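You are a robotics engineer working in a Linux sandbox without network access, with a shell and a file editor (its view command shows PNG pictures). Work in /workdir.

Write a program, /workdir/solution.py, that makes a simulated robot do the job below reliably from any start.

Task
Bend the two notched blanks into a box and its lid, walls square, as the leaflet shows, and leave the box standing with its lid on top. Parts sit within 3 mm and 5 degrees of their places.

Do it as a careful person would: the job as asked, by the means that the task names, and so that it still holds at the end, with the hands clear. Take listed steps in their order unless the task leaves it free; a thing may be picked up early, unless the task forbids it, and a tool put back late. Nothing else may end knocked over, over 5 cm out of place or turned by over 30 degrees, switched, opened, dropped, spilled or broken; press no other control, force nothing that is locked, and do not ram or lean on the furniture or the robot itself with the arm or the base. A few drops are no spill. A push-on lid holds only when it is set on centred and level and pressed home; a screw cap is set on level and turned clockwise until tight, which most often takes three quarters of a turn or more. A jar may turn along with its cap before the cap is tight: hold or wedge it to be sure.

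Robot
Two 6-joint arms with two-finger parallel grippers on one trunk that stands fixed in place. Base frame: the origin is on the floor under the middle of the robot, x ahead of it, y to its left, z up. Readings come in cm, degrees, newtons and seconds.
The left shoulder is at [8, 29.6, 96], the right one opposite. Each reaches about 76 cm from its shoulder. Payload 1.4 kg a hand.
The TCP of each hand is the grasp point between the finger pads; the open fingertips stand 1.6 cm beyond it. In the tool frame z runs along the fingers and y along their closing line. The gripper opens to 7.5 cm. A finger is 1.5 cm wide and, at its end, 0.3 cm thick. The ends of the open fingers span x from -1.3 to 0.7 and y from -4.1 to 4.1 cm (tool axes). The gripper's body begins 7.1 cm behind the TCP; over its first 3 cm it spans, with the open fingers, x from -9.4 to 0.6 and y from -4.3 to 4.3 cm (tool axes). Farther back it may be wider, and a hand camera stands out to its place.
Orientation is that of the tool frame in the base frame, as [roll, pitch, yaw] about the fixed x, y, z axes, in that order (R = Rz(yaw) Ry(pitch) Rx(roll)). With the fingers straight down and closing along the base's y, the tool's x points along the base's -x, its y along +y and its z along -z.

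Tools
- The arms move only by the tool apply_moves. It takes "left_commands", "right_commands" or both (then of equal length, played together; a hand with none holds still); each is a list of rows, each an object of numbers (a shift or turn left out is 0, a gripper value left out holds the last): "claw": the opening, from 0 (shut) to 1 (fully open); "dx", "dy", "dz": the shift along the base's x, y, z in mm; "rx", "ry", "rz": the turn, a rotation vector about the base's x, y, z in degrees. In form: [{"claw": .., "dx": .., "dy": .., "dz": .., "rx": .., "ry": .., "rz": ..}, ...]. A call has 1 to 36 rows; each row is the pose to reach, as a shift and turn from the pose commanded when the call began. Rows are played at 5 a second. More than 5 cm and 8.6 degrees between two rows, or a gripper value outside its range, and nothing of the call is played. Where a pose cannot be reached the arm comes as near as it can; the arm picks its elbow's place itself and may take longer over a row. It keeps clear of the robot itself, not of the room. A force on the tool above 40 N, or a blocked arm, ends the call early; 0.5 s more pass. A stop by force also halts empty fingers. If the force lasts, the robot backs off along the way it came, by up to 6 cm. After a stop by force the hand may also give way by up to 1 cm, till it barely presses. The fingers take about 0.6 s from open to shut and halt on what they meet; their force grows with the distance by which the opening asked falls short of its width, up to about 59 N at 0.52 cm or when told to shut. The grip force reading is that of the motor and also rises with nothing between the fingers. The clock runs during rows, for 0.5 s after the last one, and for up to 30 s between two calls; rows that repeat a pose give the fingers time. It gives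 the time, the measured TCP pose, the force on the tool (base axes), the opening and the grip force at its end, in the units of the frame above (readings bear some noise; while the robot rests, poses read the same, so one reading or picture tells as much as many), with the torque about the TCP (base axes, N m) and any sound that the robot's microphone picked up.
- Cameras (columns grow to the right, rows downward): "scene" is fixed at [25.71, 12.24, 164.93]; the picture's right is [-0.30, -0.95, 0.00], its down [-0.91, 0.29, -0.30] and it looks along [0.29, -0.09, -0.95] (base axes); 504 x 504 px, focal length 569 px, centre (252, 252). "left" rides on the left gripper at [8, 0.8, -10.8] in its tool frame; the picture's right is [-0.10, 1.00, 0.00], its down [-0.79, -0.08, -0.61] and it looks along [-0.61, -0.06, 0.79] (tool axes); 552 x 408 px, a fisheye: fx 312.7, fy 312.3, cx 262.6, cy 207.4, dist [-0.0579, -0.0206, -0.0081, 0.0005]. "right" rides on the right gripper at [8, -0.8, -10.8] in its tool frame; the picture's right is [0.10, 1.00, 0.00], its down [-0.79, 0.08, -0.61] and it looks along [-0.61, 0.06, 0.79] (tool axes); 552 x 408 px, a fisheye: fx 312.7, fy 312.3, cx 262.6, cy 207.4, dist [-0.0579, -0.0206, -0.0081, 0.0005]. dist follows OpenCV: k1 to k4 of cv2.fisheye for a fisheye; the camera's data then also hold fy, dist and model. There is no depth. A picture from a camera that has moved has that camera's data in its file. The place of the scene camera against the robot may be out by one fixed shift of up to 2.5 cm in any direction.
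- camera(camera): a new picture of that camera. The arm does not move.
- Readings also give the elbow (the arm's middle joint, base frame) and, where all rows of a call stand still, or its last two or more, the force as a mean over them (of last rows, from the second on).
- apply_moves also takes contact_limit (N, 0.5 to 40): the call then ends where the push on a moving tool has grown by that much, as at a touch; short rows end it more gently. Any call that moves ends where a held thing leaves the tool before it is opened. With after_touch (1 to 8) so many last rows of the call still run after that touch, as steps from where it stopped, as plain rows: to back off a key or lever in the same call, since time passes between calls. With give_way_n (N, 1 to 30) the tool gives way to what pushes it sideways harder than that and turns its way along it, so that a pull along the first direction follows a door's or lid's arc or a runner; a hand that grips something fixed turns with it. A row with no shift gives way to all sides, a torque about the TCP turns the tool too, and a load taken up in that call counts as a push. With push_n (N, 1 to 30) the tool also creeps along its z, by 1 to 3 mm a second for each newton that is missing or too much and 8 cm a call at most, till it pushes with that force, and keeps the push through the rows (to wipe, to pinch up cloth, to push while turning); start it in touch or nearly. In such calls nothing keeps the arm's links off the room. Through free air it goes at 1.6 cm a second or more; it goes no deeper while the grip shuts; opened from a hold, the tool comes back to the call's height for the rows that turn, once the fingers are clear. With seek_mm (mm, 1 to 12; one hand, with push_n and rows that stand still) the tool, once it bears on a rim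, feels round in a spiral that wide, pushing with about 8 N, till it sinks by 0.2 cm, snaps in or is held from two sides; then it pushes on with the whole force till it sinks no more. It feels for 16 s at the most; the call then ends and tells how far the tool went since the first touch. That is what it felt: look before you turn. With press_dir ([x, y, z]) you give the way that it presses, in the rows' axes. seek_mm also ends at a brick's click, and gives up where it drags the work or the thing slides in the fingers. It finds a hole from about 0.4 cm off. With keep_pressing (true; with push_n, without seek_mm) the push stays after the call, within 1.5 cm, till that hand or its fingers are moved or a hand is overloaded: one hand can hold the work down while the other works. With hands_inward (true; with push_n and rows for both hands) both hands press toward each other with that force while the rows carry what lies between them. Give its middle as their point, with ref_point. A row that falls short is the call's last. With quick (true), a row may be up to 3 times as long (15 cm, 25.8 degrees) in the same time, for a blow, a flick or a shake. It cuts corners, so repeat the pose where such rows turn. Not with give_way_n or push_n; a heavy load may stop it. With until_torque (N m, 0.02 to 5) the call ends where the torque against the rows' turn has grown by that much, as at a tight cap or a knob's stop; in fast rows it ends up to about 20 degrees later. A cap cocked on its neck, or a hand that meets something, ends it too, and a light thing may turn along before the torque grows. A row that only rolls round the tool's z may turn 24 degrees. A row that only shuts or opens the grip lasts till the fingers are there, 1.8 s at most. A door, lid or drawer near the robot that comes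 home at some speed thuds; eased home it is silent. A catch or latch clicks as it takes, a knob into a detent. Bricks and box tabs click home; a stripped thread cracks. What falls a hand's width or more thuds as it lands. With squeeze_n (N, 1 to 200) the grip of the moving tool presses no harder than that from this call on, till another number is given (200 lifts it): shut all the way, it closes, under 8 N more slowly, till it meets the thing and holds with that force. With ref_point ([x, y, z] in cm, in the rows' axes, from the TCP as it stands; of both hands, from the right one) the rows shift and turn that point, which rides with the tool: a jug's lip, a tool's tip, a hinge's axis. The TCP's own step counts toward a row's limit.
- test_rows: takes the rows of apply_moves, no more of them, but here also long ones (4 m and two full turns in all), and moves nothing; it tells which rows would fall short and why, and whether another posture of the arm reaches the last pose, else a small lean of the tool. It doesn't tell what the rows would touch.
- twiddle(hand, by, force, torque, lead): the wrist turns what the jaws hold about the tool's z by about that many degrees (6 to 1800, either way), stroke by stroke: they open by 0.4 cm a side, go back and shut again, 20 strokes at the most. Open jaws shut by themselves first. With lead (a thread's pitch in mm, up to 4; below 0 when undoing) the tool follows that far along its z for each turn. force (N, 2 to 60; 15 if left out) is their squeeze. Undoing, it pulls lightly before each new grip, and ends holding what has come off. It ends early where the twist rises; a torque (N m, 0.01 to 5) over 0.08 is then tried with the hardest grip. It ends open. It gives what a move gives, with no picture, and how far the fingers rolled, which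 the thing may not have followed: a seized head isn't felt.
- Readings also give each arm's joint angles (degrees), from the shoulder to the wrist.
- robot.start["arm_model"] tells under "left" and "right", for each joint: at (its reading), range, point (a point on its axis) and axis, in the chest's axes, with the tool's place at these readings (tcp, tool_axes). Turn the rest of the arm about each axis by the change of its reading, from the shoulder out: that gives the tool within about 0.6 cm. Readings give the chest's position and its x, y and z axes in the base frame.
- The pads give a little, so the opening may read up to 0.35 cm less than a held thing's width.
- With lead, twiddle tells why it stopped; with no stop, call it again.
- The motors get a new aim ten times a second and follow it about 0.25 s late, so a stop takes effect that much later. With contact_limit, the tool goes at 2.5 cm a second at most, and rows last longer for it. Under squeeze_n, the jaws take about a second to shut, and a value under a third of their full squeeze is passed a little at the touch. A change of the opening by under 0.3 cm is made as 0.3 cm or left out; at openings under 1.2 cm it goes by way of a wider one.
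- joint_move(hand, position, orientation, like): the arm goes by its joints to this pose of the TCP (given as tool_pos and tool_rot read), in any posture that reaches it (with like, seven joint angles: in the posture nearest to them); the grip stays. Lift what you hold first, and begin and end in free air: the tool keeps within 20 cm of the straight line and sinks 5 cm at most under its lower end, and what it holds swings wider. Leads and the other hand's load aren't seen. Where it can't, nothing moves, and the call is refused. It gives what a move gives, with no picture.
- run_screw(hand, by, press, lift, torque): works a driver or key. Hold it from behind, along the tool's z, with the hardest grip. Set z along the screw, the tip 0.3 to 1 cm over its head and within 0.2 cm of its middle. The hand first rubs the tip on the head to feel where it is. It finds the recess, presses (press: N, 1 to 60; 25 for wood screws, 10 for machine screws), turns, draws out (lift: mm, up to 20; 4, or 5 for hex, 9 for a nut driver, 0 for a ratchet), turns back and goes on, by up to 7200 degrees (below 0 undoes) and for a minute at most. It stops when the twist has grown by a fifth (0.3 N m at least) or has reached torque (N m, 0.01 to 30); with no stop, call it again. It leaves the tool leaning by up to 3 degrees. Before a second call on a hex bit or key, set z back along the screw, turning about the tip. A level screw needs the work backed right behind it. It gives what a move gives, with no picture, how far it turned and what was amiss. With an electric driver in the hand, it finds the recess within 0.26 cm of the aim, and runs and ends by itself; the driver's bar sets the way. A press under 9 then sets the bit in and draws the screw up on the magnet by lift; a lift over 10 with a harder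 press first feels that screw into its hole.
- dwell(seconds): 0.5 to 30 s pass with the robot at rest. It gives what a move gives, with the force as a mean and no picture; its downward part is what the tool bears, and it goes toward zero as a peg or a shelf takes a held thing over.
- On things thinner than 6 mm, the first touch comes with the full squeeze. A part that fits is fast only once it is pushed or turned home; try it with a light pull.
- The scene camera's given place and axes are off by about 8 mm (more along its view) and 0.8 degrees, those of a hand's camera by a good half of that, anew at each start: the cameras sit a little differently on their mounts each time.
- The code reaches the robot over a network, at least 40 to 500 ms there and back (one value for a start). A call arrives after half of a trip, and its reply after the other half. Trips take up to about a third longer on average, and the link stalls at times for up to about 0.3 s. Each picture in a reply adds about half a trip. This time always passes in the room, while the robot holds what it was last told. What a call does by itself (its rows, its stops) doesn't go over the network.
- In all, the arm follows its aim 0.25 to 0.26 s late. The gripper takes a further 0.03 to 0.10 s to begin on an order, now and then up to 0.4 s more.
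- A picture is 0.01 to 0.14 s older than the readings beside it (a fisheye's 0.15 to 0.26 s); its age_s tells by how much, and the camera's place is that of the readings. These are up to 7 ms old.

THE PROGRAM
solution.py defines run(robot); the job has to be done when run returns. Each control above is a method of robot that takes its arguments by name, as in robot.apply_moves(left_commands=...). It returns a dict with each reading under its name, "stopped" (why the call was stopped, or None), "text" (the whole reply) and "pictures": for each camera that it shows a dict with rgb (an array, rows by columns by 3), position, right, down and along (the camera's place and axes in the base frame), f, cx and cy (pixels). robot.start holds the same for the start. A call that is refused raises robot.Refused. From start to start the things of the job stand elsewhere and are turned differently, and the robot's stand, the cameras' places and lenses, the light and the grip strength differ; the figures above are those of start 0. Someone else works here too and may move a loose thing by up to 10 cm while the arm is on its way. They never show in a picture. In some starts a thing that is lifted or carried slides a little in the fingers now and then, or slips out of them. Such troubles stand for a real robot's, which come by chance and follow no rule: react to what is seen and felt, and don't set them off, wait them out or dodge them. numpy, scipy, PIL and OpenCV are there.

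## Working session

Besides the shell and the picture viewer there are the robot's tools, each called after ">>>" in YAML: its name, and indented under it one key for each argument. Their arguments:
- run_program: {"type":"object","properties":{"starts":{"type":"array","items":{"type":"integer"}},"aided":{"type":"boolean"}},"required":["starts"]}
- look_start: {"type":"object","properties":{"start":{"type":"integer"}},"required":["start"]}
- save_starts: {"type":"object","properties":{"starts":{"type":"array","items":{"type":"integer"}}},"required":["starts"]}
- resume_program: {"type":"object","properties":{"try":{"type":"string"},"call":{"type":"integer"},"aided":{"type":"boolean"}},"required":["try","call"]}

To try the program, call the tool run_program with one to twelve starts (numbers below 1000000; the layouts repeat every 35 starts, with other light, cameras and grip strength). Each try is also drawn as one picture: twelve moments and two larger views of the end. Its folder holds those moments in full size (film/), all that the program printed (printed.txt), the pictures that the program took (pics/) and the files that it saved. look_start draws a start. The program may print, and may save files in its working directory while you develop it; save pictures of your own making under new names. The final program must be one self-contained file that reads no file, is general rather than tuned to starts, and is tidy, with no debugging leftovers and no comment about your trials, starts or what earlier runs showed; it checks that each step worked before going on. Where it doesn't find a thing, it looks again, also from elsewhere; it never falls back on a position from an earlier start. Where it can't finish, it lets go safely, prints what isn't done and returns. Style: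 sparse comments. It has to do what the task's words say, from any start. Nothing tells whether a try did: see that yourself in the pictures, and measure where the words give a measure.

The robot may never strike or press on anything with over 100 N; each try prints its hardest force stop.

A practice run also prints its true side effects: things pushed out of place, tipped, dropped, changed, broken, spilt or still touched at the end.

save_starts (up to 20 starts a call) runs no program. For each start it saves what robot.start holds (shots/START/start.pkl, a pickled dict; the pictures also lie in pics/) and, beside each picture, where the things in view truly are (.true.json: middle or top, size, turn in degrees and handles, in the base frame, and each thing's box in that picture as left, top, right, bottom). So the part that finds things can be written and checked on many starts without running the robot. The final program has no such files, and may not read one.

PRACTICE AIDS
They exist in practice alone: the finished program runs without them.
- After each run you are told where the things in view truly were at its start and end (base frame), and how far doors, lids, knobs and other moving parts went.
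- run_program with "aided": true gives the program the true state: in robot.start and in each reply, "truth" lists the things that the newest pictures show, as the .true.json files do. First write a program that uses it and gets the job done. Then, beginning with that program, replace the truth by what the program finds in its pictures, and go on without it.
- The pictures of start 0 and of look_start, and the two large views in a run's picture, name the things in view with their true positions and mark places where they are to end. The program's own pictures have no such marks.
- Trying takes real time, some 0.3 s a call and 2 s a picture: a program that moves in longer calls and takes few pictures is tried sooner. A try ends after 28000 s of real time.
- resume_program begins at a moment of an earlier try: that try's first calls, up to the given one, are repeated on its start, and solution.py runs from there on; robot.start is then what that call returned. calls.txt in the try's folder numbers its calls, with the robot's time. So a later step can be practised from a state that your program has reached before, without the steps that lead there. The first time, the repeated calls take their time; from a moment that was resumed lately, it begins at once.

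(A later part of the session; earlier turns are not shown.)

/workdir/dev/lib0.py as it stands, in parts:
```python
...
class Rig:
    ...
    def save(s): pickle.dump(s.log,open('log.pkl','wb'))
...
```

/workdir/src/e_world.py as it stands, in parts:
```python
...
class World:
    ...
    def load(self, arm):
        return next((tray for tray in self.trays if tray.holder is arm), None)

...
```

View /workdir/runs/080_start20/film.png

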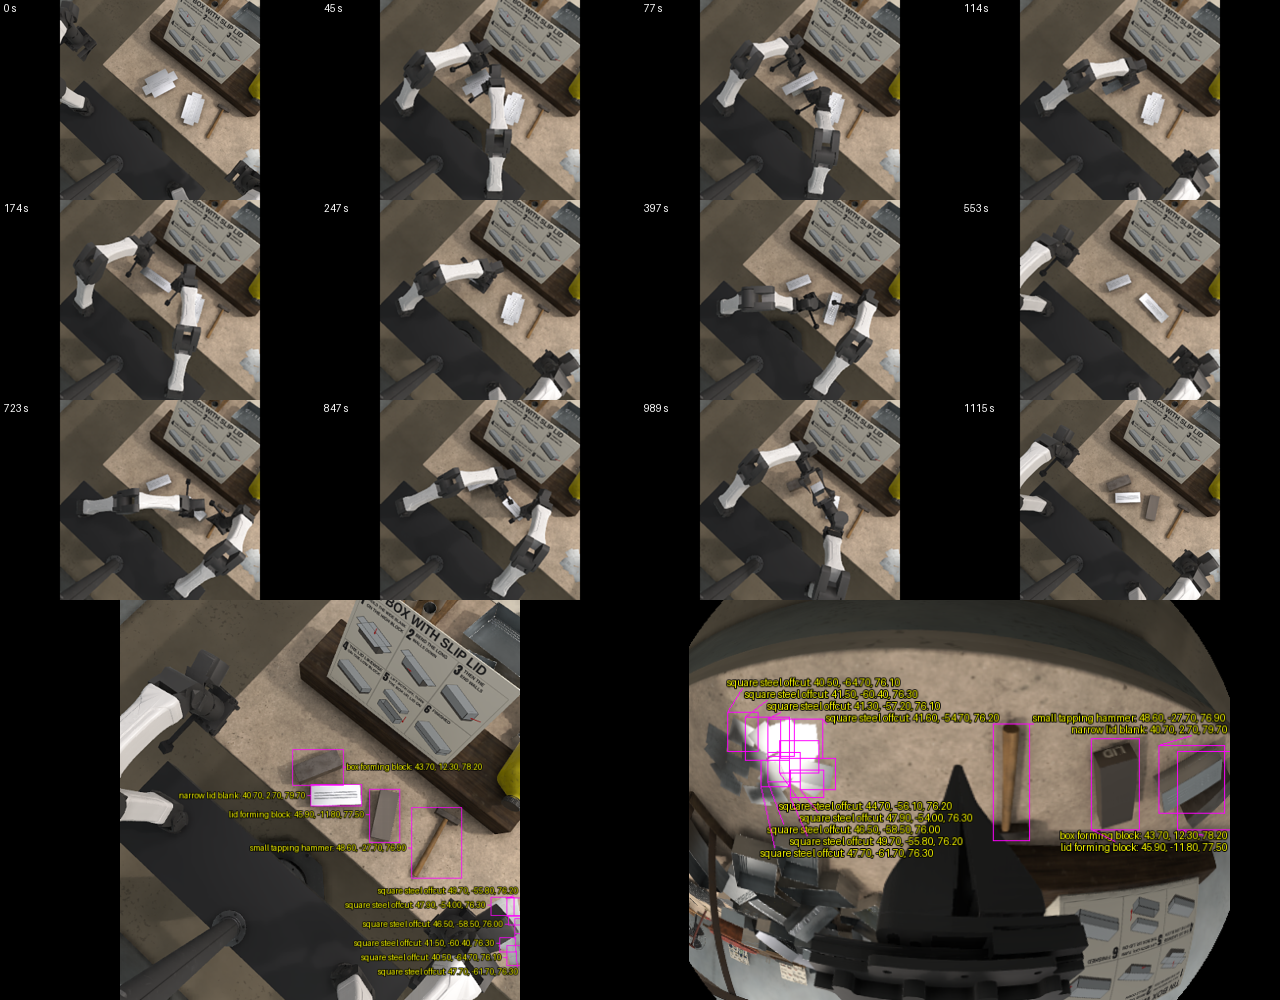

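>>> run_program:
  starts: [21,22,23]

```text
start 21: the program ran to its end; ended at 1096 s after 562 calls; force stops 0; side effects: none; picture: runs/081_start21/film.png
truly, at the start (base frame, cm): 
truly, at the end (base frame, cm): narrow lid blank middle [35.3, 18.4, 79.7], turned 32.0 degrees; second long lid flap middle [33.8, 20.9, 78.6], turned to 90.0 degrees (shut 0.0, open 90.0); second long box flap middle [33.9, 20.5, 77.8], turned to 92.1 degrees (shut 0.0, open 90.0); small tapping hammer middle [38.6, -32.6, 76.9], turned -170.0 degrees; lid forming block middle [35.6, -15.3, 77.5], turned 12.0 degrees; second end lid flap middle [29.2, 14.6, 78.6], turned to 90.3 degrees (shut 0.0, open 90.0); first long lid flap middle [36.8, 15.9, 78.6], turned to 91.4 degrees (shut 0.0, open 90.0); first end box flap middle [29.3, 14.6, 77.8], turned to 90.4 degrees (shut 0.0, open 90.0); first long box flap middle [36.7, 16.0, 77.8], turned to 91.8 degrees (shut 0.0, open 90.0); lid middle [55.2, -51.0, 91.2], turned 94.0 degrees; square steel offcut middle [31.6, -59.7, 76.2], turned 174.0 degrees; square steel offcut middle [37.9, -59.0, 76.3], turned 160.0 degrees; square steel offcut middle [34.8, -61.1, 76.2], turned 148.0 degrees; square steel offcut middle [31.3, -62.2, 76.1], turned 104.0 degrees; square steel offcut middle [39.7, -60.8, 76.2], turned 137.0 degrees; square steel offcut middle [36.5, -63.5, 76.0], turned 111.0 degrees
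truly, parts that move: second long lid flap turns from 0 (shut) to 90 (open) degrees: 0 at the start, 0 to 90 on the way, 90 at the end; first long lid flap turns from 0 (shut) to 90 (open) degrees: 0 at the start, 0 to 91.5 on the way, 91.4 at the end; first end lid flap turns from 0 (shut) to 90 (open) degrees: 0 at the start, 0 to 90.4 on the way, 90.4 at the end; first long box flap turns from 0 (shut) to 90 (open) degrees: 90.4 at the start, 90.3 to 91.8 on the way, 91.8 at the end; second end lid flap turns from 0 (shut) to 90 (open) degrees: 0 at the start, 0 to 90.4 on the way, 90.3 at the end; second end box flap turns from 0 (shut) to 90 (open) degrees: 90.8 at the start, 90.8 to 90.8 on the way, 90.8 at the end; second long box flap turns from 0 (shut) to 90 (open) degrees: 91.2 at the start, 91.1 to 92.1 on the way, 92.1 at the end; first end box flap turns from 0 (shut) to 90 (open) degrees: 90.4 at the start, 90.4 to 90.4 on the way, 90.4 at the end
Looking again: the left arm was stopped on its way.
Done: the box stands with its lid on.

start 22: the program ran to its end; ended at 1280 s after 702 calls; force stops 0; side effects: none; picture: runs/081_start22/film.png
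truly, at the start (base frame, cm): 
truly, at the end (base frame, cm): narrow lid blank middle [35.7, -0.9, 79.7], turned -74.0 degrees; square steel offcut middle [36.6, -44.7, 76.2], turned 174.0 degrees; square steel offcut middle [36.3, -47.2, 76.1], turned 104.0 degrees; square steel offcut middle [39.7, -46.1, 76.2], turned 148.0 degrees; square steel offcut middle [42.9, -44.0, 76.3], turned 160.0 degrees; box forming block middle [38.0, 20.5, 78.2], turned 19.0 degrees; square steel offcut middle [36.5, -50.4, 76.3], turned 118.0 degrees; square steel offcut middle [41.5, -48.5, 76.0], turned 111.0 degrees; square steel offcut middle [44.7, -45.8, 76.2], turned 137.0 degrees; square steel offcut middle [35.5, -54.7, 76.1], turned 143.0 degrees; square steel offcut middle [42.7, -51.7, 76.3], turned 178.0 degrees; square steel offcut middle [39.8, -54.1, 76.3], turned 154.0 degrees; square steel offcut middle [44.6, -52.1, 76.1], turned 129.0 degrees; square steel offcut middle [47.3, -53.5, 76.3], turned 98.0 degrees; square steel offcut middle [41.3, -58.4, 76.2], turned 147.0 degrees; square steel offcut middle [35.8, -60.8, 76.0], turned 142.0 degrees
truly, parts that move: second long box flap turns from 0 (shut) to 90 (open) degrees: 0 at the start, 0 to 92.2 on the way, 92.2 at the end; first long box flap turns from 0 (shut) to 90 (open) degrees: 0 at the start, 0 to 91.2 on the way, 91.2 at the end; first end box flap turns from 0 (shut) to 90 (open) degrees: 0 at the start, 0 to 90.6 on the way, 90.4 at the end; second end box flap turns from 0 (shut) to 90 (open) degrees: 0 at the start, 0 to 91 on the way, 90.8 at the end; second long lid flap turns from 0 (shut) to 90 (open) degrees: 0 at the start, 0 to 91.1 on the way, 90.6 at the end; second end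 lid flap turns from 0 (shut) to 90 (open) degrees: 0 at the start, -0.1 to 90.3 on the way, 90.2 at the end; first long lid flap turns from 0 (shut) to 90 (open) degrees: 0 at the start, 0 to 91.6 on the way, 91.6 at the end; first end lid flap turns from 0 (shut) to 90 (open) degrees: 0 at the start, 0 to 89.5 on the way, 89.5 at the end
Done: the box stands with its lid on.

start 23: the program ran to its end; ended at 1722 s after 809 calls; force stops 0; side effects: tin body on the floor; picture: runs/081_start23/film.png
truly, at the start (base frame, cm): 
truly, at the end (base frame, cm): wide box blank middle [33.2, -1.9, 0.0], turned 14.0 degrees; narrow lid blank middle [45.8, -1.1, 79.0], turned -8.0 degrees; square steel offcut middle [46.6, -44.7, 76.2], turned 174.0 degrees; square steel offcut middle [46.3, -47.2, 76.1], turned 104.0 degrees; square steel offcut middle [46.5, -50.4, 76.3], turned 118.0 degrees; square steel offcut middle [49.7, -46.1, 76.2], turned 148.0 degrees; box forming block middle [48.9, 18.6, 78.2], turned 12.0 degrees; square steel offcut middle [52.9, -44.0, 76.3], turned 160.0 degrees; square steel offcut middle [45.5, -54.7, 76.1], turned 143.0 degrees; square steel offcut middle [51.5, -48.5, 76.0], turned 111.0 degrees; square steel offcut middle [54.7, -45.8, 76.2], turned 137.0 degrees; square steel offcut middle [49.8, -54.1, 76.3], turned 154.0 degrees; square steel offcut middle [52.7, -51.7, 76.3], turned 178.0 degrees; square steel offcut middle [54.6, -52.1, 76.1], turned 129.0 degrees; square steel offcut middle [45.8, -60.8, 76.0], turned 142.0 degrees; square steel offcut middle [51.3, -58.4, 76.2], turned 147.0 degrees
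truly, parts that move: first long lid flap turns from 0 (shut) to 90 (open) degrees: 0 at the start, 0 to 90.2 on the way, 90.2 at the end; second long lid flap turns from 0 (shut) to 90 (open) degrees: 0 at the start, 0 to 89.4 on the way, 89.4 at the end; second end lid flap turns from 0 (shut) to 90 (open) degrees: 0 at the start, 0 to 89.6 on the way, 89.6 at the end; first end lid flap turns from 0 (shut) to 90 (open) degrees: 0 at the start, 0 to 88.7 on the way, 88.7 at the end; second end box flap turns from 0 (shut) to 90 (open) degrees: 90.2 at the start, 90.1 to 90.2 on the way, 90.1 at the end; first long box flap turns from 0 (shut) to 90 (open) degrees: 90.6 at the start, 90.5 to 90.6 on the way, 90.5 at the end; second long box flap turns from 0 (shut) to 90 (open) degrees: 91 at the start, 90.9 to 91 on the way, 91 at the end; first end box flap turns from 0 (shut) to 90 (open) degrees: 91 at the start, 91 to 91 on the way, 91 at the end
Looking again: the box slipped in the left hand.
Looking again: no clear way to push the box free.
Looking again: no clear way to push the box free.
Looking again: no clear way to push the box free.
Looking again: no clear way to push the box free.
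Looking again: no clear way to push the box free.
Looking again: no clear way to push the box free.
Looking again: no clear way to push the box free.
Looking again: no clear way to push the box free.
Looking again: no clear way to push the box free.
Not done: the lid is not seen to be on the standing box
```

View /workdir/runs/081_start23/film.png

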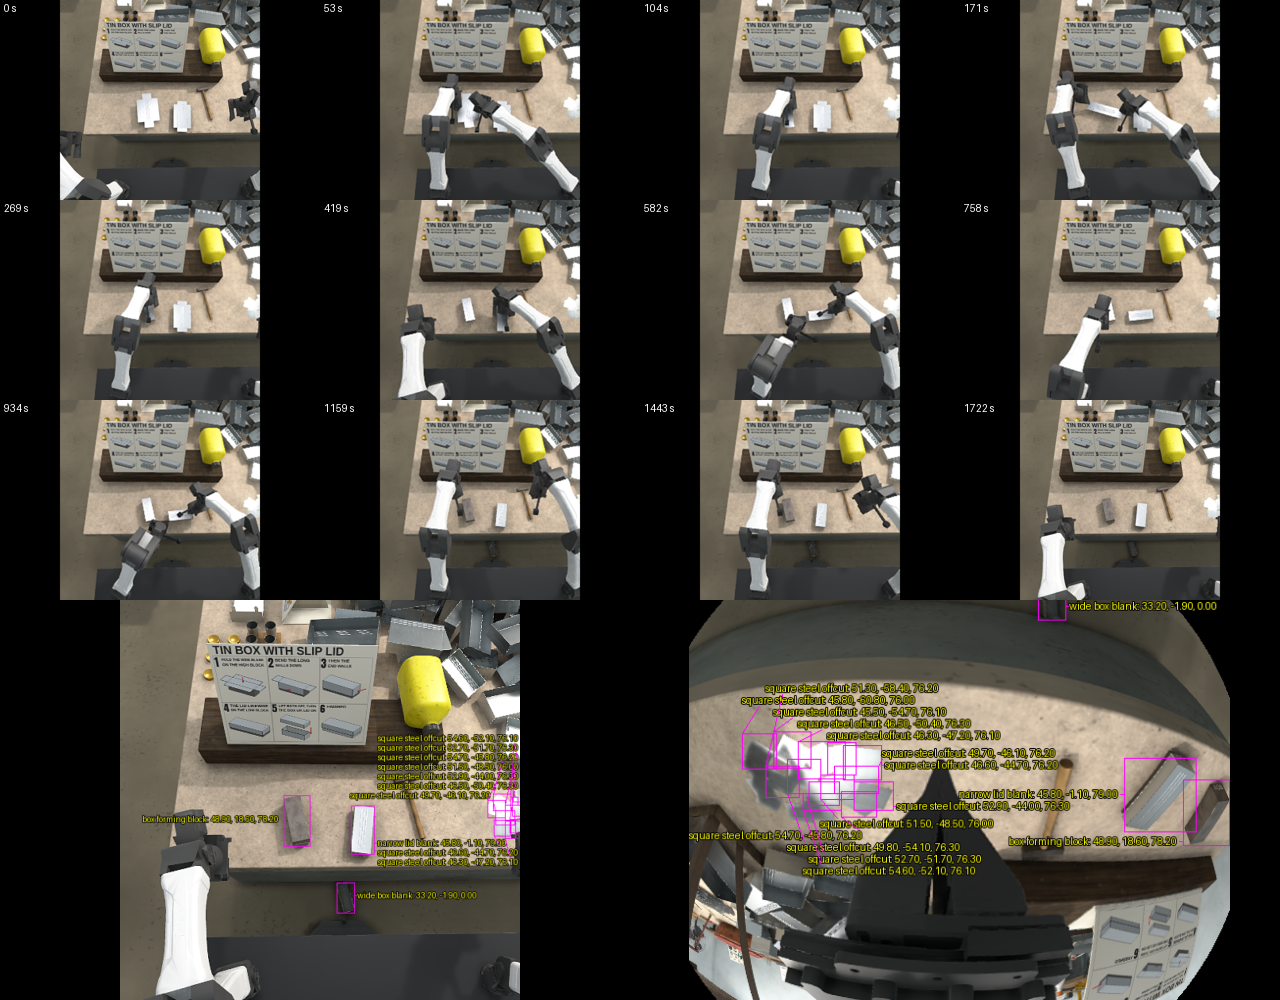

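```bash
cd /workdir && python3 - <<'E'
from PIL import Image
ims=[Image.open(f'runs/081_start{k}/film.png').crop((0,600,1280,1000)) for k in (21,22)]
m=Image.new('RGB',(1280,800)); m.paste(ims[0],(0,0)); m.paste(ims[1],(0,400)); m.save('tmp/m.png')
E
ls runs/081_start23; head -5 runs/081_start23/calls.txt | cut -c1-250; grep -n -i "stop\|left the\|thud" runs/081_start23/calls.txt runs/081_start21/calls.txt | cut -c1-250 | head; sed -n '/^def free_spots/,$p' src/f_plan.py
```

```text
calls.txt
film
film.png
pics
printed.txt
solution.py
1 2.8 s apply_moves
2 2.9 s camera
3 3.2 s camera
4 5.8 s apply_moves
5 5.9 s camera
def free_spots(world, tray, rim_up):
    """Poses in which the tray could stand on the bench, with their costs. One hand has to reach both trays later."""
    x, y, yaw = (v.ravel() for v in np.meshgrid(np.arange(22, 60, 2.0), np.arange(-26, 42, 2.0), np.arange(-90, 90, 15)))
    spots, other = shift(x, y) @ turn(z=yaw) @ standing(world, tray, rim_up), world.lid if tray is world.box else world.box
    cost = 6 * lack(world.margin(apply(spots, tray.hull()[::4])).min(-1) - 1.5, 5) + ((x - 38) / 25) ** 2
    far, chosen = (np.hypot(y, 2 * (y - other.pose[1, 3])) / 45) ** 2, []
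    for k in np.argsort(cost + far)[:4000]:
        if cost[k] < 9 and len(chosen) < 70 and all(np.hypot(x[k] - x[j], y[k] - y[j]) + abs(yaw[k] - yaw[j]) / 8 > 6 for j in chosen):
            chosen.append(k)
    spots, cost, far = np.concatenate([spots[chosen], spots[chosen] @ turn(z=180)]), cost[chosen], far[chosen]
    if chosen and tray is world.box and rim_up:
        far = far / 4 + np.minimum(rate_covering(world, spots)[0].min((0, 1, 3)).reshape(2, -1).min(0), 16)
    return spots, np.tile(cost + far, 2)


def plan_carrying(world, tray):
    """The hand, its grip, and a spot to stand the tray on, the same side up."""
    spots, cost = free_spots(world, tray, tray.rim_up)
    costs, grips = rate_carrying(world, tray, spots)
    i, j, k = cheapest(np.array(costs) + cost[:, None], f"set the {tray.name} down")
    return world.rig.arms[i], grips[k], spots[j]


def lid_seat(box_pose, box):
    return box_pose @ turn(x=180) @ shift(z=box.wall + SHEET / 2)


# The lid's way onto the box: its roll, pitch and yaw, and its low corner's offset and depth below the rim.
APPROACH = ((12, 5, 1.5, 1, 6.5, -3), (12, 5, 1.5, 1.5, 3.5, -1.6), (12, 5, 1.5, 0.5, 0.5, -0.8))
ENTRY = ((12, 5, 1.5, 0.5, 0.5, 0.65), (12, 5, 1.5, -0.6, 0.4, 0.65), (12, 0, 1, -0.9, 0.2, 0.7), (12, 0, 0, -1, -0.6, 0.7),
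         (0, 0, 0, -1, -1.1, 0.9))


def lid_way(lid, grip, side):
    """Those poses, from the lid's seat, with the low corner at the camera's end of the lid."""
    end = np.sign(apply(grip, (8, 0, -10.8))[0])
    corner = vec(end * lid.reach[FAR], side * lid.reach[LEFT], -lid.wall)
    roll, pitch, yaw, x, y, depth = np.array(APPROACH + ENTRY).T
    return shift(corner[0] + end * x, corner[1] + side * y, -depth) @ turn(-side * roll, end * pitch, -end * side * yaw) @ frame(-corner)


def rate_covering(world, box_poses):
    """The cost of putting the lid on, by arm, side of its low corner, pose of the box and grip; and the grips."""
    seats = lid_seat(box_poses, world.box)
    costs, grips = rate_carrying(world, world.lid, seats)
    ways = np.array([[lid_way(world.lid, grip, side)[[0, 2, -1]] @ grip for grip in grips] for side in (-1, 1)])
    hands = seats[:, None, None] @ ways[:, None]
    return np.array([cost + 4 * lack(arm.solve(hands)[1].min(-1) - 2, 15) for arm, cost in zip(world.rig.arms, costs)]), grips


def plan_covering(world):
    """The hand, its grip on the lid, the way round that the lid goes on, and its poses on the way."""
    costs, grips = rate_covering(world, world.box.pose @ BOTH_WAYS)
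    i, side, way, k = cheapest(costs, "carry the lid to the box")
    return world.rig.arms[i], grips[k], BOTH_WAYS[way], lid_way(world.lid, grips[k], 2 * side - 1)


def plan_turn(world, tray):
    """How one hand passes the tray to the other, which sets it down the other way up: the giver, its grip,
    the tray's pose at the meeting, the taker's grip, and the spot."""
    from_rim = tray.rim_up
    spots, spot_cost = free_spots(world, tray, not from_rim)
    cheapest(spot_cost, f"set the {tray.name} down")
    gives, give_cost = carrying_grips(tray, from_rim) if tray.holder is None else (inv(tray.seat)[None], np.zeros(1))
    takes, take_cost = carrying_grips(tray, not from_rim, np.arange(-5, 5.1))
    rng, plans, costs = world.rng, [], []
    for giver in [tray.holder] if tray.holder else world.rig.arms:
        taker = world.rig.other(giver)
        picking = give_cost + (0 if tray.holder else rate_visits(world, giver, tray, tray.pose, gives)[0])
        setting = take_cost + spot_cost[:, None] + rate_visits(world, taker, tray, spots, takes)
        g, t = (rng.choice(len(c), 60000, p=np.exp(c.min() - c) / np.exp(c.min() - c).sum()) for c in (picking / 1.5, setting.min(0) / 1.5))
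        meet = frame(rng.uniform((26, -10, world.bench + 9), (46, 20, world.bench + 24), (60000, 3)), Rotation.random(60000, rng).as_matrix())
        for scale in (1, 0.5, 0.25):
            poses = meet @ gives[g], meet @ takes[t], meet @ takes[t] @ shift(z=-6)
            cost = picking[g] + setting.min(0)[t] + (meet[:, 2, 3] - world.bench) / 8
            below = meet[:, :3, 3] * (1, 1, 0) + UP * world.bench
            cost += 2 * lack(np.maximum(world.margin(below), 0), 8) + 10 * lack(world.bareness(below), 15)
            cost += sum(4 * lack(arm.solve(T)[1] - 2, 25) for arm, T in zip((giver, taker, taker), poses))
            some = np.argsort(cost)[:400]
            mine, theirs = (arm_spheres(arm, arm.solve(T[some])[0], 7.5) for arm, T in zip((giver, taker), poses))
            gap = np.array([apart((a, mine[1]), (b, theirs[1])) for a, b in zip(mine[0], theirs[0])])
            cost = cost[some] + 8 * lack(gap - 0.8, 1.8) + sum(4 * lack(world.room(s, carried=tray) - 1, 3) for s in (mine, theirs))
            best = some[np.argsort(cost)[:40]]
            plans.append((giver, gives[g[best[0]]], meet[best[0]], takes[t[best[0]]], spots[setting[:, t[best[0]]].argmin()]))
            costs.append(cost.min())
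            g, t = np.repeat(g[best], 60), np.repeat(t[best], 60)
            meet = nudge(np.repeat(meet[best], 60, 0), scale * vec(12, 12, 12, 3, 3, 3) * rng.standard_normal((2400, 6)))
    return plans[cheapest(costs, f"turn the {tray.name} over")[0]]
```

View /workdir/tmp/m.png

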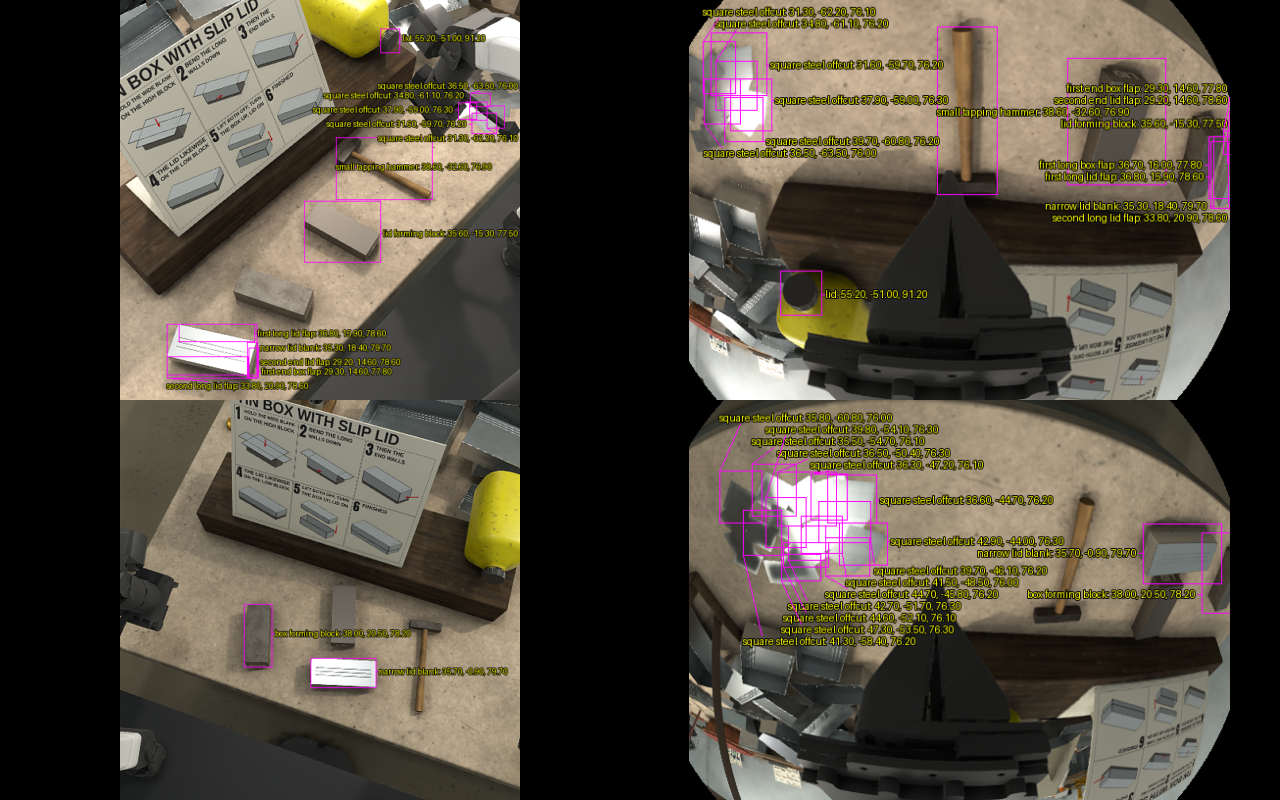

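```bash
cd /workdir && awk '$2>1060 && $2<1175' runs/081_start23/calls.txt | awk '{printf "%s:%s:%s ", $1,$2,substr($4,1,3)}'; echo; ls runs/081_start23/pics | grep png | wc -l; python3 - <<'E'
import glob,json
calls=[l.split() for l in open('runs/081_start23/calls.txt')]
cams=[c for c in calls if c[3]=='camera']
fs=sorted(glob.glob('runs/081_start23/pics/*.png'),key=lambda f:int(f.split('/')[-1].split('_')[0]))
print(len(cams),len(fs),fs[:5])
off=len(fs)-len(cams)
for c,f in zip(cams,fs[off:]):
    if 1060<float(c[1])<1165: print(c[0],c[1],f.split('/')[-1],json.load(open(f[:-3]+'json'))['position'])
E
```

```text
596:1062.6:app 597:1065.9:app 598:1066.0:cam 599:1066.2:cam 600:1069.2:app 601:1071.6:app 602:1071.8:cam 603:1072.0:cam 604:1084.2:app 605:1086.7:app 606:1086.8:cam 607:1087.1:cam 608:1100.2:app 609:1104.0:app 610:1104.2:cam 611:1104.4:cam 612:1115.7:app 613:1120.6:app 614:1123.8:app 615:1127.5:app 616:1127.7:cam 617:1127.9:cam 618:1130.5:app 619:1133.0:app 620:1133.1:cam 621:1133.4:cam 622:1142.0:app 623:1144.4:app 624:1144.6:cam 625:1144.8:cam 626:1155.2:app 627:1159.1:app 628:1159.2:cam 629:1159.5:cam 630:1169.8:app 631:1173.2:app 632:1173.4:cam 633:1173.7:cam 
279
276 279 ['runs/081_start23/pics/000_scene.png', 'runs/081_start23/pics/000_left.png', 'runs/081_start23/pics/000_right.png', 'runs/081_start23/pics/002_left.png', 'runs/081_start23/pics/003_right.png']
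598 1066.0 655_left.png [29.27, 21.46, 102.2]
599 1066.2 656_right.png [29.16, -13.64, 102.34]
602 1071.8 659_left.png [33.32, 22.45, 99.29]
603 1072.0 660_right.png [33.39, -14.57, 99.19]
606 1086.8 663_left.png [28.83, 33.18, 104.13]
607 1087.1 664_right.png [29.12, -25.14, 103.78]
610 1104.2 668_left.png [40.37, 20.71, 104.2]
611 1104.4 669_right.png [39.98, -12.91, 104.18]
616 1127.7 674_left.png [35.03, 21.21, 102.18]
617 1127.9 675_right.png [34.7, -13.48, 101.82]
620 1133.1 678_left.png [38.79, 22.35, 99.37]
621 1133.4 679_right.png [38.9, -14.46, 99.1]
624 1144.6 682_left.png [34.64, 33.08, 104.13]
625 1144.8 683_right.png [34.5, -25.14, 103.87]
628 1159.2 687_left.png [40.36, 20.7, 104.08]
629 1159.5 688_right.png [40.16, -12.99, 104.36]
```

```bash
cd /workdir && awk '$2>975 && $2<1063' runs/081_start23/calls.txt | awk '{printf "%s:%s:%s ", $1,$2,substr($4,1,3)}'; echo; python3 - <<'E'
import glob,json,cv2,numpy as np
calls=[l.split() for l in open('runs/081_start23/calls.txt')]
cams=[c for c in calls if c[3]=='camera']
fs=sorted(glob.glob('runs/081_start23/pics/*.png'),key=lambda f:int(f.split('/')[-1].split('_')[0]))
sel=[(c,f) for c,f in zip(cams,fs[3:]) if 990<float(c[1])<1067][-6:]
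ims=[]
for c,f in sel:
    j=json.load(open(f[:-3]+'json')); print(c[0],c[1],f.split('/')[-1],j['position'],j['along'])
    im=cv2.resize(cv2.imread(f),(414,306)); cv2.putText(im,c[0],(5,20),0,.7,(0,0,255),2); ims.append(im)
cv2.imwrite('tmp/m.png',np.vstack([np.hstack(ims[:3]),np.hstack(ims[3:])]))
E
```

```text
553:975.1:app 554:978.8:app 555:978.9:cam 556:980.3:app 557:981.5:app 558:982.8:app 559:984.0:app 560:985.9:app 561:987.1:app 562:989.6:app 563:997.5:app 564:998.3:app 565:999.7:app 566:1000.9:app 567:1002.1:app 568:1004.2:app 569:1006.0:app 570:1006.2:cam 571:1013.3:app 572:1013.4:cam 573:1015.0:app 574:1016.3:app 575:1017.5:app 576:1019.8:app 577:1021.0:app 578:1023.7:app 579:1025.2:app 580:1026.6:app 581:1028.0:app 582:1029.5:app 583:1031.0:app 584:1032.4:app 585:1033.8:app 586:1035.3:app 587:1036.8:app 588:1038.2:app 589:1038.3:cam 590:1045.5:app 591:1047.3:app 592:1049.2:app 593:1051.6:app 594:1058.9:app 595:1059.8:joi 596:1062.6:app 
570 1006.2 626_left.png [34.88, 0.22, 90.53] [0.7974, -0.1248, -0.5905]
572 1013.4 628_left.png [35.17, 15.91, 89.81] [0.9273, 0.1479, -0.3439]
589 1038.3 646_left.png [35.61, 15.91, 90.73] [0.9327, 0.1542, -0.3258]
598 1066.0 655_left.png [29.27, 21.46, 102.2] [0.7661, -0.0348, -0.6417]
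599 1066.2 656_right.png [29.16, -13.64, 102.34] [0.7631, 0.0819, -0.6411]Traceback (most recent call last):
  File "<stdin>", line 10, in <module>
    return _nx.concatenate(arrs, 0, dtype=dtype, casting=casting)
           ~~~~~~~~~~~~~~~^^^^^^^^^^^^^^^^^^^^^^^^^^^^^^^^^^^^^^^
ValueError: all the input array dimensions except for the concatenation axis must match exactly, but along dimension 1, the array at index 0 has size 1242 and the array at index 1 has size 828
```

View /workdir/tmp/m.png

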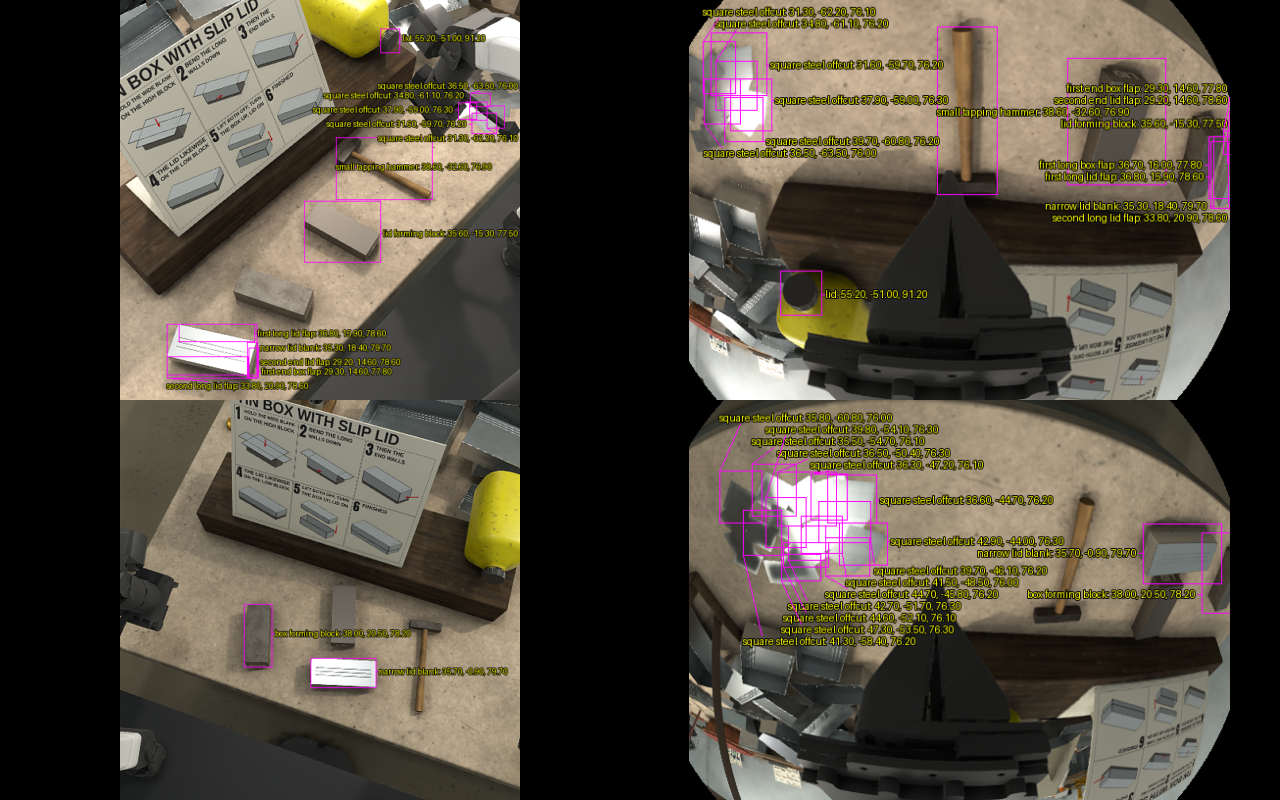

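```bash
cd /workdir && python3 - <<'E'
import cv2,numpy as np
ims=[cv2.imread(f'runs/081_start23/pics/{f}.png') for f in('628_left','646_left','655_left','656_right')]
cv2.imwrite('tmp/m.png',np.vstack([np.hstack(ims[:2]),np.hstack(ims[2:])]))
E
grep -n -B1 -A3 "slip\|left the\|STOPPED" runs/07[0-9]*/notes.txt runs/06[0-9]*/notes.txt | grep "STOPPED\|TROUBLE" | cut -c1-190 | head -24
```

```text
runs/070_start4/notes.txt-26-[28] TROUBLE (made) drop box [52.39 15.56 85.99] 0.13
runs/070_start4/notes.txt:27:[33] TROUBLE the box slipped in the left hand [- 88.9 90.4 92.5] [55.9 7.2 78.4] 51.0 20 [51.1 16.0 78.2] | [90.0 88.9 92.1 90.8] [48.4 1.1 79.0] 9.0 180 [48.4 1
runs/073_start12/notes.txt:468:[641] STOPPED stopped in row 27 (left hand): the held thing left the tool; the commanded pose is now the measured one
runs/073_start12/notes.txt:471:[643] TROUBLE the box slipped in the left hand [- - - -] [-4.5 26.6 2.9] 6.0 86 [44.0 9.9 78.2] | [92.4 89.0 89.8 90.2] [45.0 -3.6 79.1] -3.0 180 [44.9 -3.6 77
runs/073_start7/notes.txt:684:[945] STOPPED stopped in row 4 (left hand): the held thing left the tool; the commanded pose is now the measured one
runs/073_start7/notes.txt:685:[993] TROUBLE the box slipped in the left hand [90.8 75.0 90.3 75.9] [48.5 20.0 82.6] -15.0 0 [50.4 6.8 78.2] | [89.3 89.8 93.1 90.4] [48.6 -13.1 79.2] 7.0 179 
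runs/077_start13/notes.txt:422:[503] STOPPED stopped in row 2 (left hand): the force on the tool passed its limit at 42 N (the readings are from after the stop); the commanded pose is now th
runs/077_start13/notes.txt:423:[509] STOPPED stopped in row 6 (left hand): the force on the tool passed its limit at 45 N (the readings are from after the stop); the commanded pose is now th
runs/077_start13/notes.txt:453:[553] STOPPED stopped in row 24 (right hand): the force on the tool passed its limit at 40 N (the readings are from after the stop); the commanded pose is now 
runs/077_start13/notes.txt-454-[553] TROUBLE the right arm was stopped on its way [91.2 90.9 90.0 90.8] [44.3 20.0 80.5] 10.0 180 [44.3 19.9 78.2] | [0.0 -0.0 -0.1 -0.1] [53.7 10.4 76.1] -27
runs/077_start15/notes.txt:551:[815] STOPPED stopped in row 4 (right hand): the held thing left the tool; the commanded pose is now the measured one
runs/077_start15/notes.txt:552:[818] TROUBLE the lid slipped in the right hand [90.2 91.6 91.0 91.5] [36.6 -10.0 76.0] -179.0 0 [42.5 17.6 78.2] | [91.5 92.2 90.7 89.6] [41.2 0.3 80.1] -8.0 
runs/077_start16/notes.txt:388:[507] STOPPED stopped in row 10 (right hand): the held thing left the tool; the commanded pose is now the measured one
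runs/077_start16/notes.txt:389:[510] TROUBLE the lid slipped in the right hand [90.9 91.4 90.2 91.9] [43.3 13.1 76.0] 16.0 0 [44.5 0.5 78.2] | [64.2 90.7 87.3 90.5] [49.8 -11.2 79.4] -13.0 1
runs/060_start17/notes.txt:3:[3] STOPPED stopped in row 14 (left hand): the force on the tool passed its limit at 50 N (the readings are from after the stop); the commanded pose is now the m
runs/068_start4/notes.txt-31-[29] TROUBLE (made) drop box [42.7   7.7  91.32] 88.98
runs/068_start4/notes.txt:32:[34] TROUBLE the box slipped in the left hand [- 89.1 90.3 92.6] [49.3 2.9 82.7] 112.0 180 [51.1 16.0 78.2] | [90.0 88.9 91.9 90.8] [48.4 1.1 79.0] 9.0 180 [48.4
runs/069_start4/notes.txt-26-[28] TROUBLE (made) drop box [52.3  15.55 85.98] 0.15
runs/069_start4/notes.txt:27:[33] TROUBLE the box slipped in the left hand [- 88.9 90.4 92.5] [54.5 8.3 76.0] 4.0 0 [51.1 16.0 78.2] | [90.0 88.9 92.1 90.8] [48.4 1.1 79.0] 9.0 180 [48.4 1.1
runs/069_start4/notes.txt-132-[167] TROUBLE (made) drop box [ 49.8  -11.97  78.54] 0.39
runs/069_start4/notes.txt:133:[172] TROUBLE the box slipped in the right hand [- - - 92.5] [59.6 8.8 76.0] 4.0 0 [51.1 16.0 78.2] | [90.0 90.6 92.1 91.4] [50.1 -11.2 76.0] -164.0 0 [48.4 1.1
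```

View /workdir/tmp/m.png

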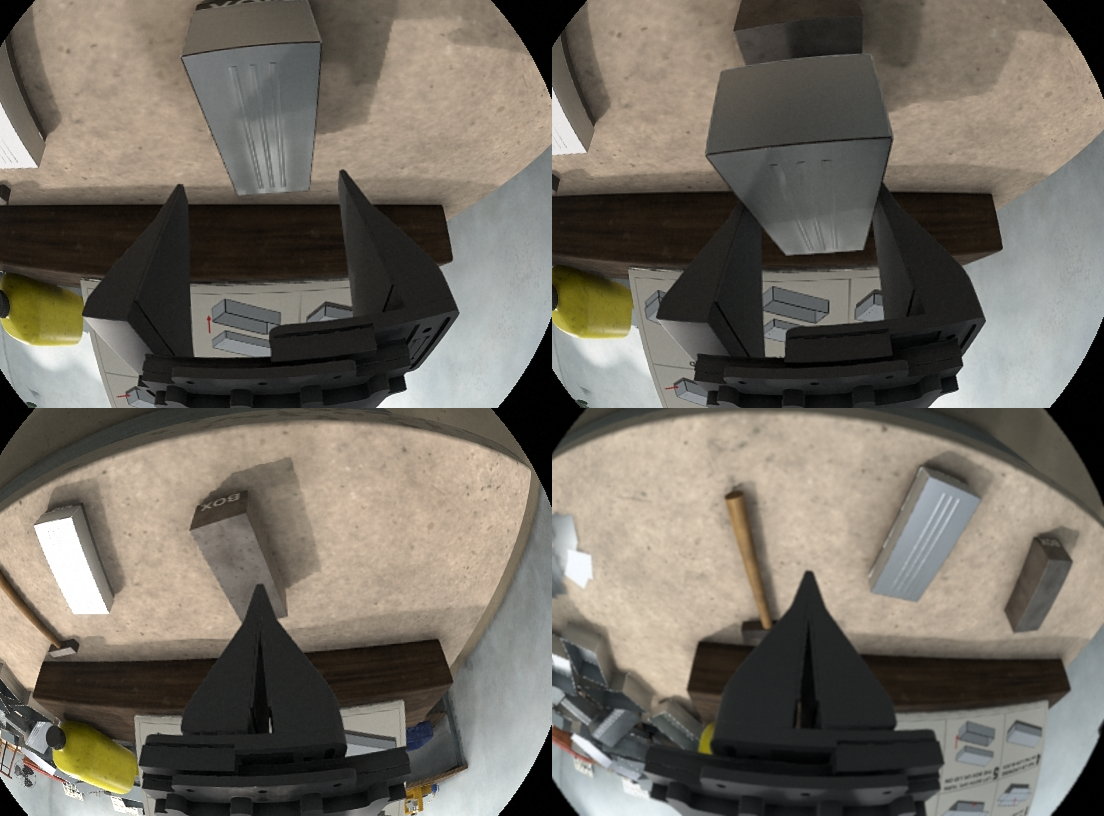

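```bash
cd /workdir && cat > solution.py <<'E'
def run(robot):
    print(robot.start["text"][:900])
    for c in ("scene", "left"):
        robot.camera(camera=c)
E
grep -n -A14 "^def layout" dev/tools.py | cut -c1-200; sed -n '/^def pokes/,/^def free_spots/p' src/f_plan.py | sed -n 14,200p
```

```text
35:def layout(k):
36-    job=fake(LAY[k]); job.world.baulk=shift(BAULK[k][0],0,76)@turn(z=BAULK[k][1]); return job
37-def sheet(run,idx,cols=3,k=1,crop=None,scale=1,out='/workdir/tmp/m.png'):
38-    L=load(run) if isinstance(run,str) else run; ims=[]
39-    for i in idx:
40-        p=pic(L[i]); v=View(p); im=cv2.resize(bgr(p),None,fx=k,fy=k,interpolation=cv2.INTER_CUBIC)
41-        for K in L[i].get('keep',[]):
42-            v.pose=K['cam']; h=cv2.imdecode(K['hidden'],0); v.clear_to=h if h.max()>1 else 255-255*h; t=BOX() if K['name']=='box' else LID()
43-            draw(im,v,t,nudge(K['T'],K['x']),K['angles']+K['x'][6:],K['others'],k=k)
44-        if crop: im=im[crop[0]*k:crop[1]*k,crop[2]*k:crop[3]*k]
45-        ims.append(im)
46-    mont(ims,cols,out,scale,[str(i) for i in idx])
47-class Done(BaseException): pass
48-class Replay:
49-    """Feeds a logged run's replies back; raises Done after call `upto`."""

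def plan_shoving(world, tray):
    """How to push a tray from behind, or drag it from within, to where it can be gripped:
    the hand, its first and last pose, and the tray's shift."""
    (x, y), others, plans, costs = tray.reach[:2], world.solids([tray]), [], []
    kinds = [(flap, -x - 1.8, 1.2) for flap in ENDS]  # the way, and the fingertips' start and free run along it
    if tray.side_known and tray.rim_up:
        kinds += [(flap, x - 3, 2.3) for flap in ENDS] + [(flap, 0, y - 0.7) for flap in LONG]
    far, (grips, grip_cost) = vec(1, 2, 3.5, 5, 8, 11, 14, 17), carrying_grips(tray, tray.rim_up)
    for flap, begin, run in kinds:
        ahead = tray.pose[:3, :3] @ OUTWARD[flap]
        ahead = np.r_[ahead[:2], max(ahead[2], 0)]
        moves = frame(far[:, None] * ahead)
        hulls = apply(moves @ tray.pose, tray.hull())
        free, at_first = distance(hulls, others), min(distance(apply(tray.pose, tray.hull()), others).min(), 0)
        crowding = lack(np.maximum(np.minimum(free, world.bareness(hulls)), 0), 3.5)
        goals = moves @ shift(*apply(tray.pose, -tray.wall / 2 * UP)[:2]) @ turn(z=heading(tray.pose)) @ standing(world, tray, tray.rim_up)
        gripping = np.min([grip_cost + rate_visits(world, arm, tray, goals, grips) for arm in world.rig.arms], (0, 2))
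        cost = 12 * np.maximum.accumulate(np.maximum(at_first - free.min(1) - 0.5, 0)) + (far / 14) ** 2 + np.minimum(gripping / 2, 14)
        cost += 4 * crowding.mean(1) + 30 * ((world.bareness(hulls) < 0.3) & (free > 2)).mean(1)
        cost += (4 * crowding.max(1) + 30 * (far < 5)) * (not world.on_bench(tray))
        starts, own_cost = pokes(apply(tray.pose, begin * OUTWARD[flap] - tray.wall / 2 * UP))
        hands = frame(np.r_[[4 * UP, 0 * UP], np.outer(far + run, ahead)])[:, None] @ starts
        for arm in world.rig.arms:
            total = cost[:, None] + own_cost + rate_pokes(world, arm, tray, hands)[2:]
            j, k = np.unravel_index(total.argmin(), total.shape)
            plans.append((arm, starts[k], hands[j + 2, k], moves[j]))
            costs.append(total[j, k])
            note('    shove?', flap, float(begin), arm.side, float(far[j]), float(cost[j]), float(gripping[j]), float(total[j, k]))  # dev
    return plans[cheapest(costs, f"push the {tray.name} free")[0]]


def plan_feeling(world, tray):
    """The hand, and its pose in the tray's frame, just over the middle of the upper face."""
    starts, cost = (np.concatenate(v) for v in zip(*[pokes(apply(tray.pose @ tray.face(tray.rim_up), (x, 0, 0)) + 0.6 * UP) for x in (-3, 0, 3)]))
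    i, k = cheapest([cost + rate_pokes(world, arm, tray, shift(z=vec(5, 1, -2))[:, None] @ starts)[-1] for arm in world.rig.arms], f"feel the {tray.name}")
    return world.rig.arms[i], inv(tray.pose) @ starts[k]


def plan_gripping(world, tray):
    return plan_visit(world, tray, *carrying_grips(tray, tray.rim_up))


def can(plan, world, tray):
    with suppress(Trouble):
        return bool(plan(world, tray))
    return False


def standing(world, tray, rim_up):
    return shift(z=world.bench + SHEET / 2 + (0 if rim_up else tray.wall)) @ turn(x=180 * rim_up)


def rate_carrying(world, tray, goals):
    """The cost, by arm, goal and grip, of moving the tray with the same side up; and the grips."""
    if tray.holder is not None:
        grips = inv(tray.seat)[None]
        return [rate_visits(world, arm, tray, goals, grips) + 99 * (arm is not tray.holder) for arm in world.rig.arms], grips
    grips, cost = carrying_grips(tray, tray.rim_up)
    return [cost + rate_visits(world, arm, tray, tray.pose, grips) + rate_visits(world, arm, tray, goals, grips) for arm in world.rig.arms], grips


def free_spots(world, tray, rim_up):
```

>>> resume_program:
  try: "081_start23"
  call: 590
  aided: true

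```text
start 23: the program ran to its end; ended at 1046 s after 2 calls; force stops 0; side effects: tin body on the floor; picture: runs/082_start23/film.png
truly, at the start (base frame, cm): 
truly, at the end (base frame, cm): wide box blank middle [33.2, -1.9, 0.0], turned 14.0 degrees; narrow lid blank middle [45.8, -1.1, 79.0], turned -8.0 degrees; second long lid flap middle [46.2, 1.8, 77.9], turned to 89.4 degrees (shut 0.0, open 90.0); box forming block middle [48.9, 18.6, 78.2], turned 12.0 degrees; lid forming block middle [45.8, -1.1, 77.5], turned -8.0 degrees; first long lid flap middle [45.4, -4.0, 77.9], turned to 90.2 degrees (shut 0.0, open 90.0); second end lid flap middle [38.6, -0.2, 77.9], turned to 89.6 degrees (shut 0.0, open 90.0); square steel offcut middle [46.6, -44.7, 76.2], turned 174.0 degrees; square steel offcut middle [46.3, -47.2, 76.1], turned 104.0 degrees; tin box leaflet middle [79.1, 18.5, 99.0], turned -91.0 degrees; square steel offcut middle [46.5, -50.4, 76.3], turned 118.0 degrees; square steel offcut middle [49.7, -46.1, 76.2], turned 148.0 degrees; timber baulk middle [78.4, 10.5, 80.5], turned 89.0 degrees; square steel offcut middle [52.9, -44.0, 76.3], turned 160.0 degrees; square steel offcut middle [45.5, -54.7, 76.1], turned 143.0 degrees; small tapping hammer middle [53.6, -17.7, 76.9], turned -170.0 degrees
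truly, parts that move: first long lid flap turns from 0 (shut) to 90 (open) degrees: 0 at the start, 0 to 90.2 on the way, 90.2 at the end; second long lid flap turns from 0 (shut) to 90 (open) degrees: 0 at the start, 0 to 89.4 on the way, 89.4 at the end; second end lid flap turns from 0 (shut) to 90 (open) degrees: 0 at the start, 0 to 89.6 on the way, 89.6 at the end; first end lid flap turns from 0 (shut) to 90 (open) degrees: 0 at the start, 0 to 88.7 on the way, 88.7 at the end; second end box flap turns from 0 (shut) to 90 (open) degrees: 90.2 at the start, 90.1 to 90.2 on the way, 90.1 at the end; first long box flap turns from 0 (shut) to 90 (open) degrees: 90.6 at the start, 90.5 to 90.6 on the way, 90.5 at the end; second long box flap turns from 0 (shut) to 90 (open) degrees: 91 at the start, 90.9 to 91 on the way, 91 at the end; first end box flap turns from 0 (shut) to 90 (open) degrees: 91 at the start, 91 to 91 on the way, 91 at the end
time_s: 1045.5
left_tool_pos: [51.27, 9.2, 91.64]
left_tool_rot: [-113.0, -13.1, -140.7]
left_force: [-0.9, -0.4, 0.6]
left_moment: [-0.01, -0.03, 0.04]
left_finger_gap: 0.8
left_finger_force: 0.1
left_joint angles: [7.5, 31.9, 0.0, 115.8, -25.7, 46.0, 80.7]
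left_elbow: [21.8, 27.9, 118.4]
right_tool_pos: [30.09, -35.56, 95.26]
right_tool_rot: [179.9, 12.6, -179.6]
right_force: [0.6, 0.5, 0.1]
right_moment: [0.02, -0.02, 0.0]
right_finger_gap: 0.0
right_finger_force: 36.1
right_joint angles: [-12.7, -7.2, 0.0, 116.7, 58.2, 87.1, -12.8]
right_elbow: [4.7, -29.7, 122.2]
left joints allow a turn about the tool's z of: [200.0, -30.0]
chest position: [0.01, -0.01, 96.0]
chest axes: [[1.0, 0.0, 0.0], [0.0, 1.0, 0.0], [0.0, 0.0, 1.0]]
heard: thud, thud
stopped in row 21 (left hand): the held thing left the tool; the commanded pose is now the measured one
```

```bash
cd /workdir && cp tmp/tidy_v1.py solution.py; ls runs | tail -1
```

```text
082_start23
```

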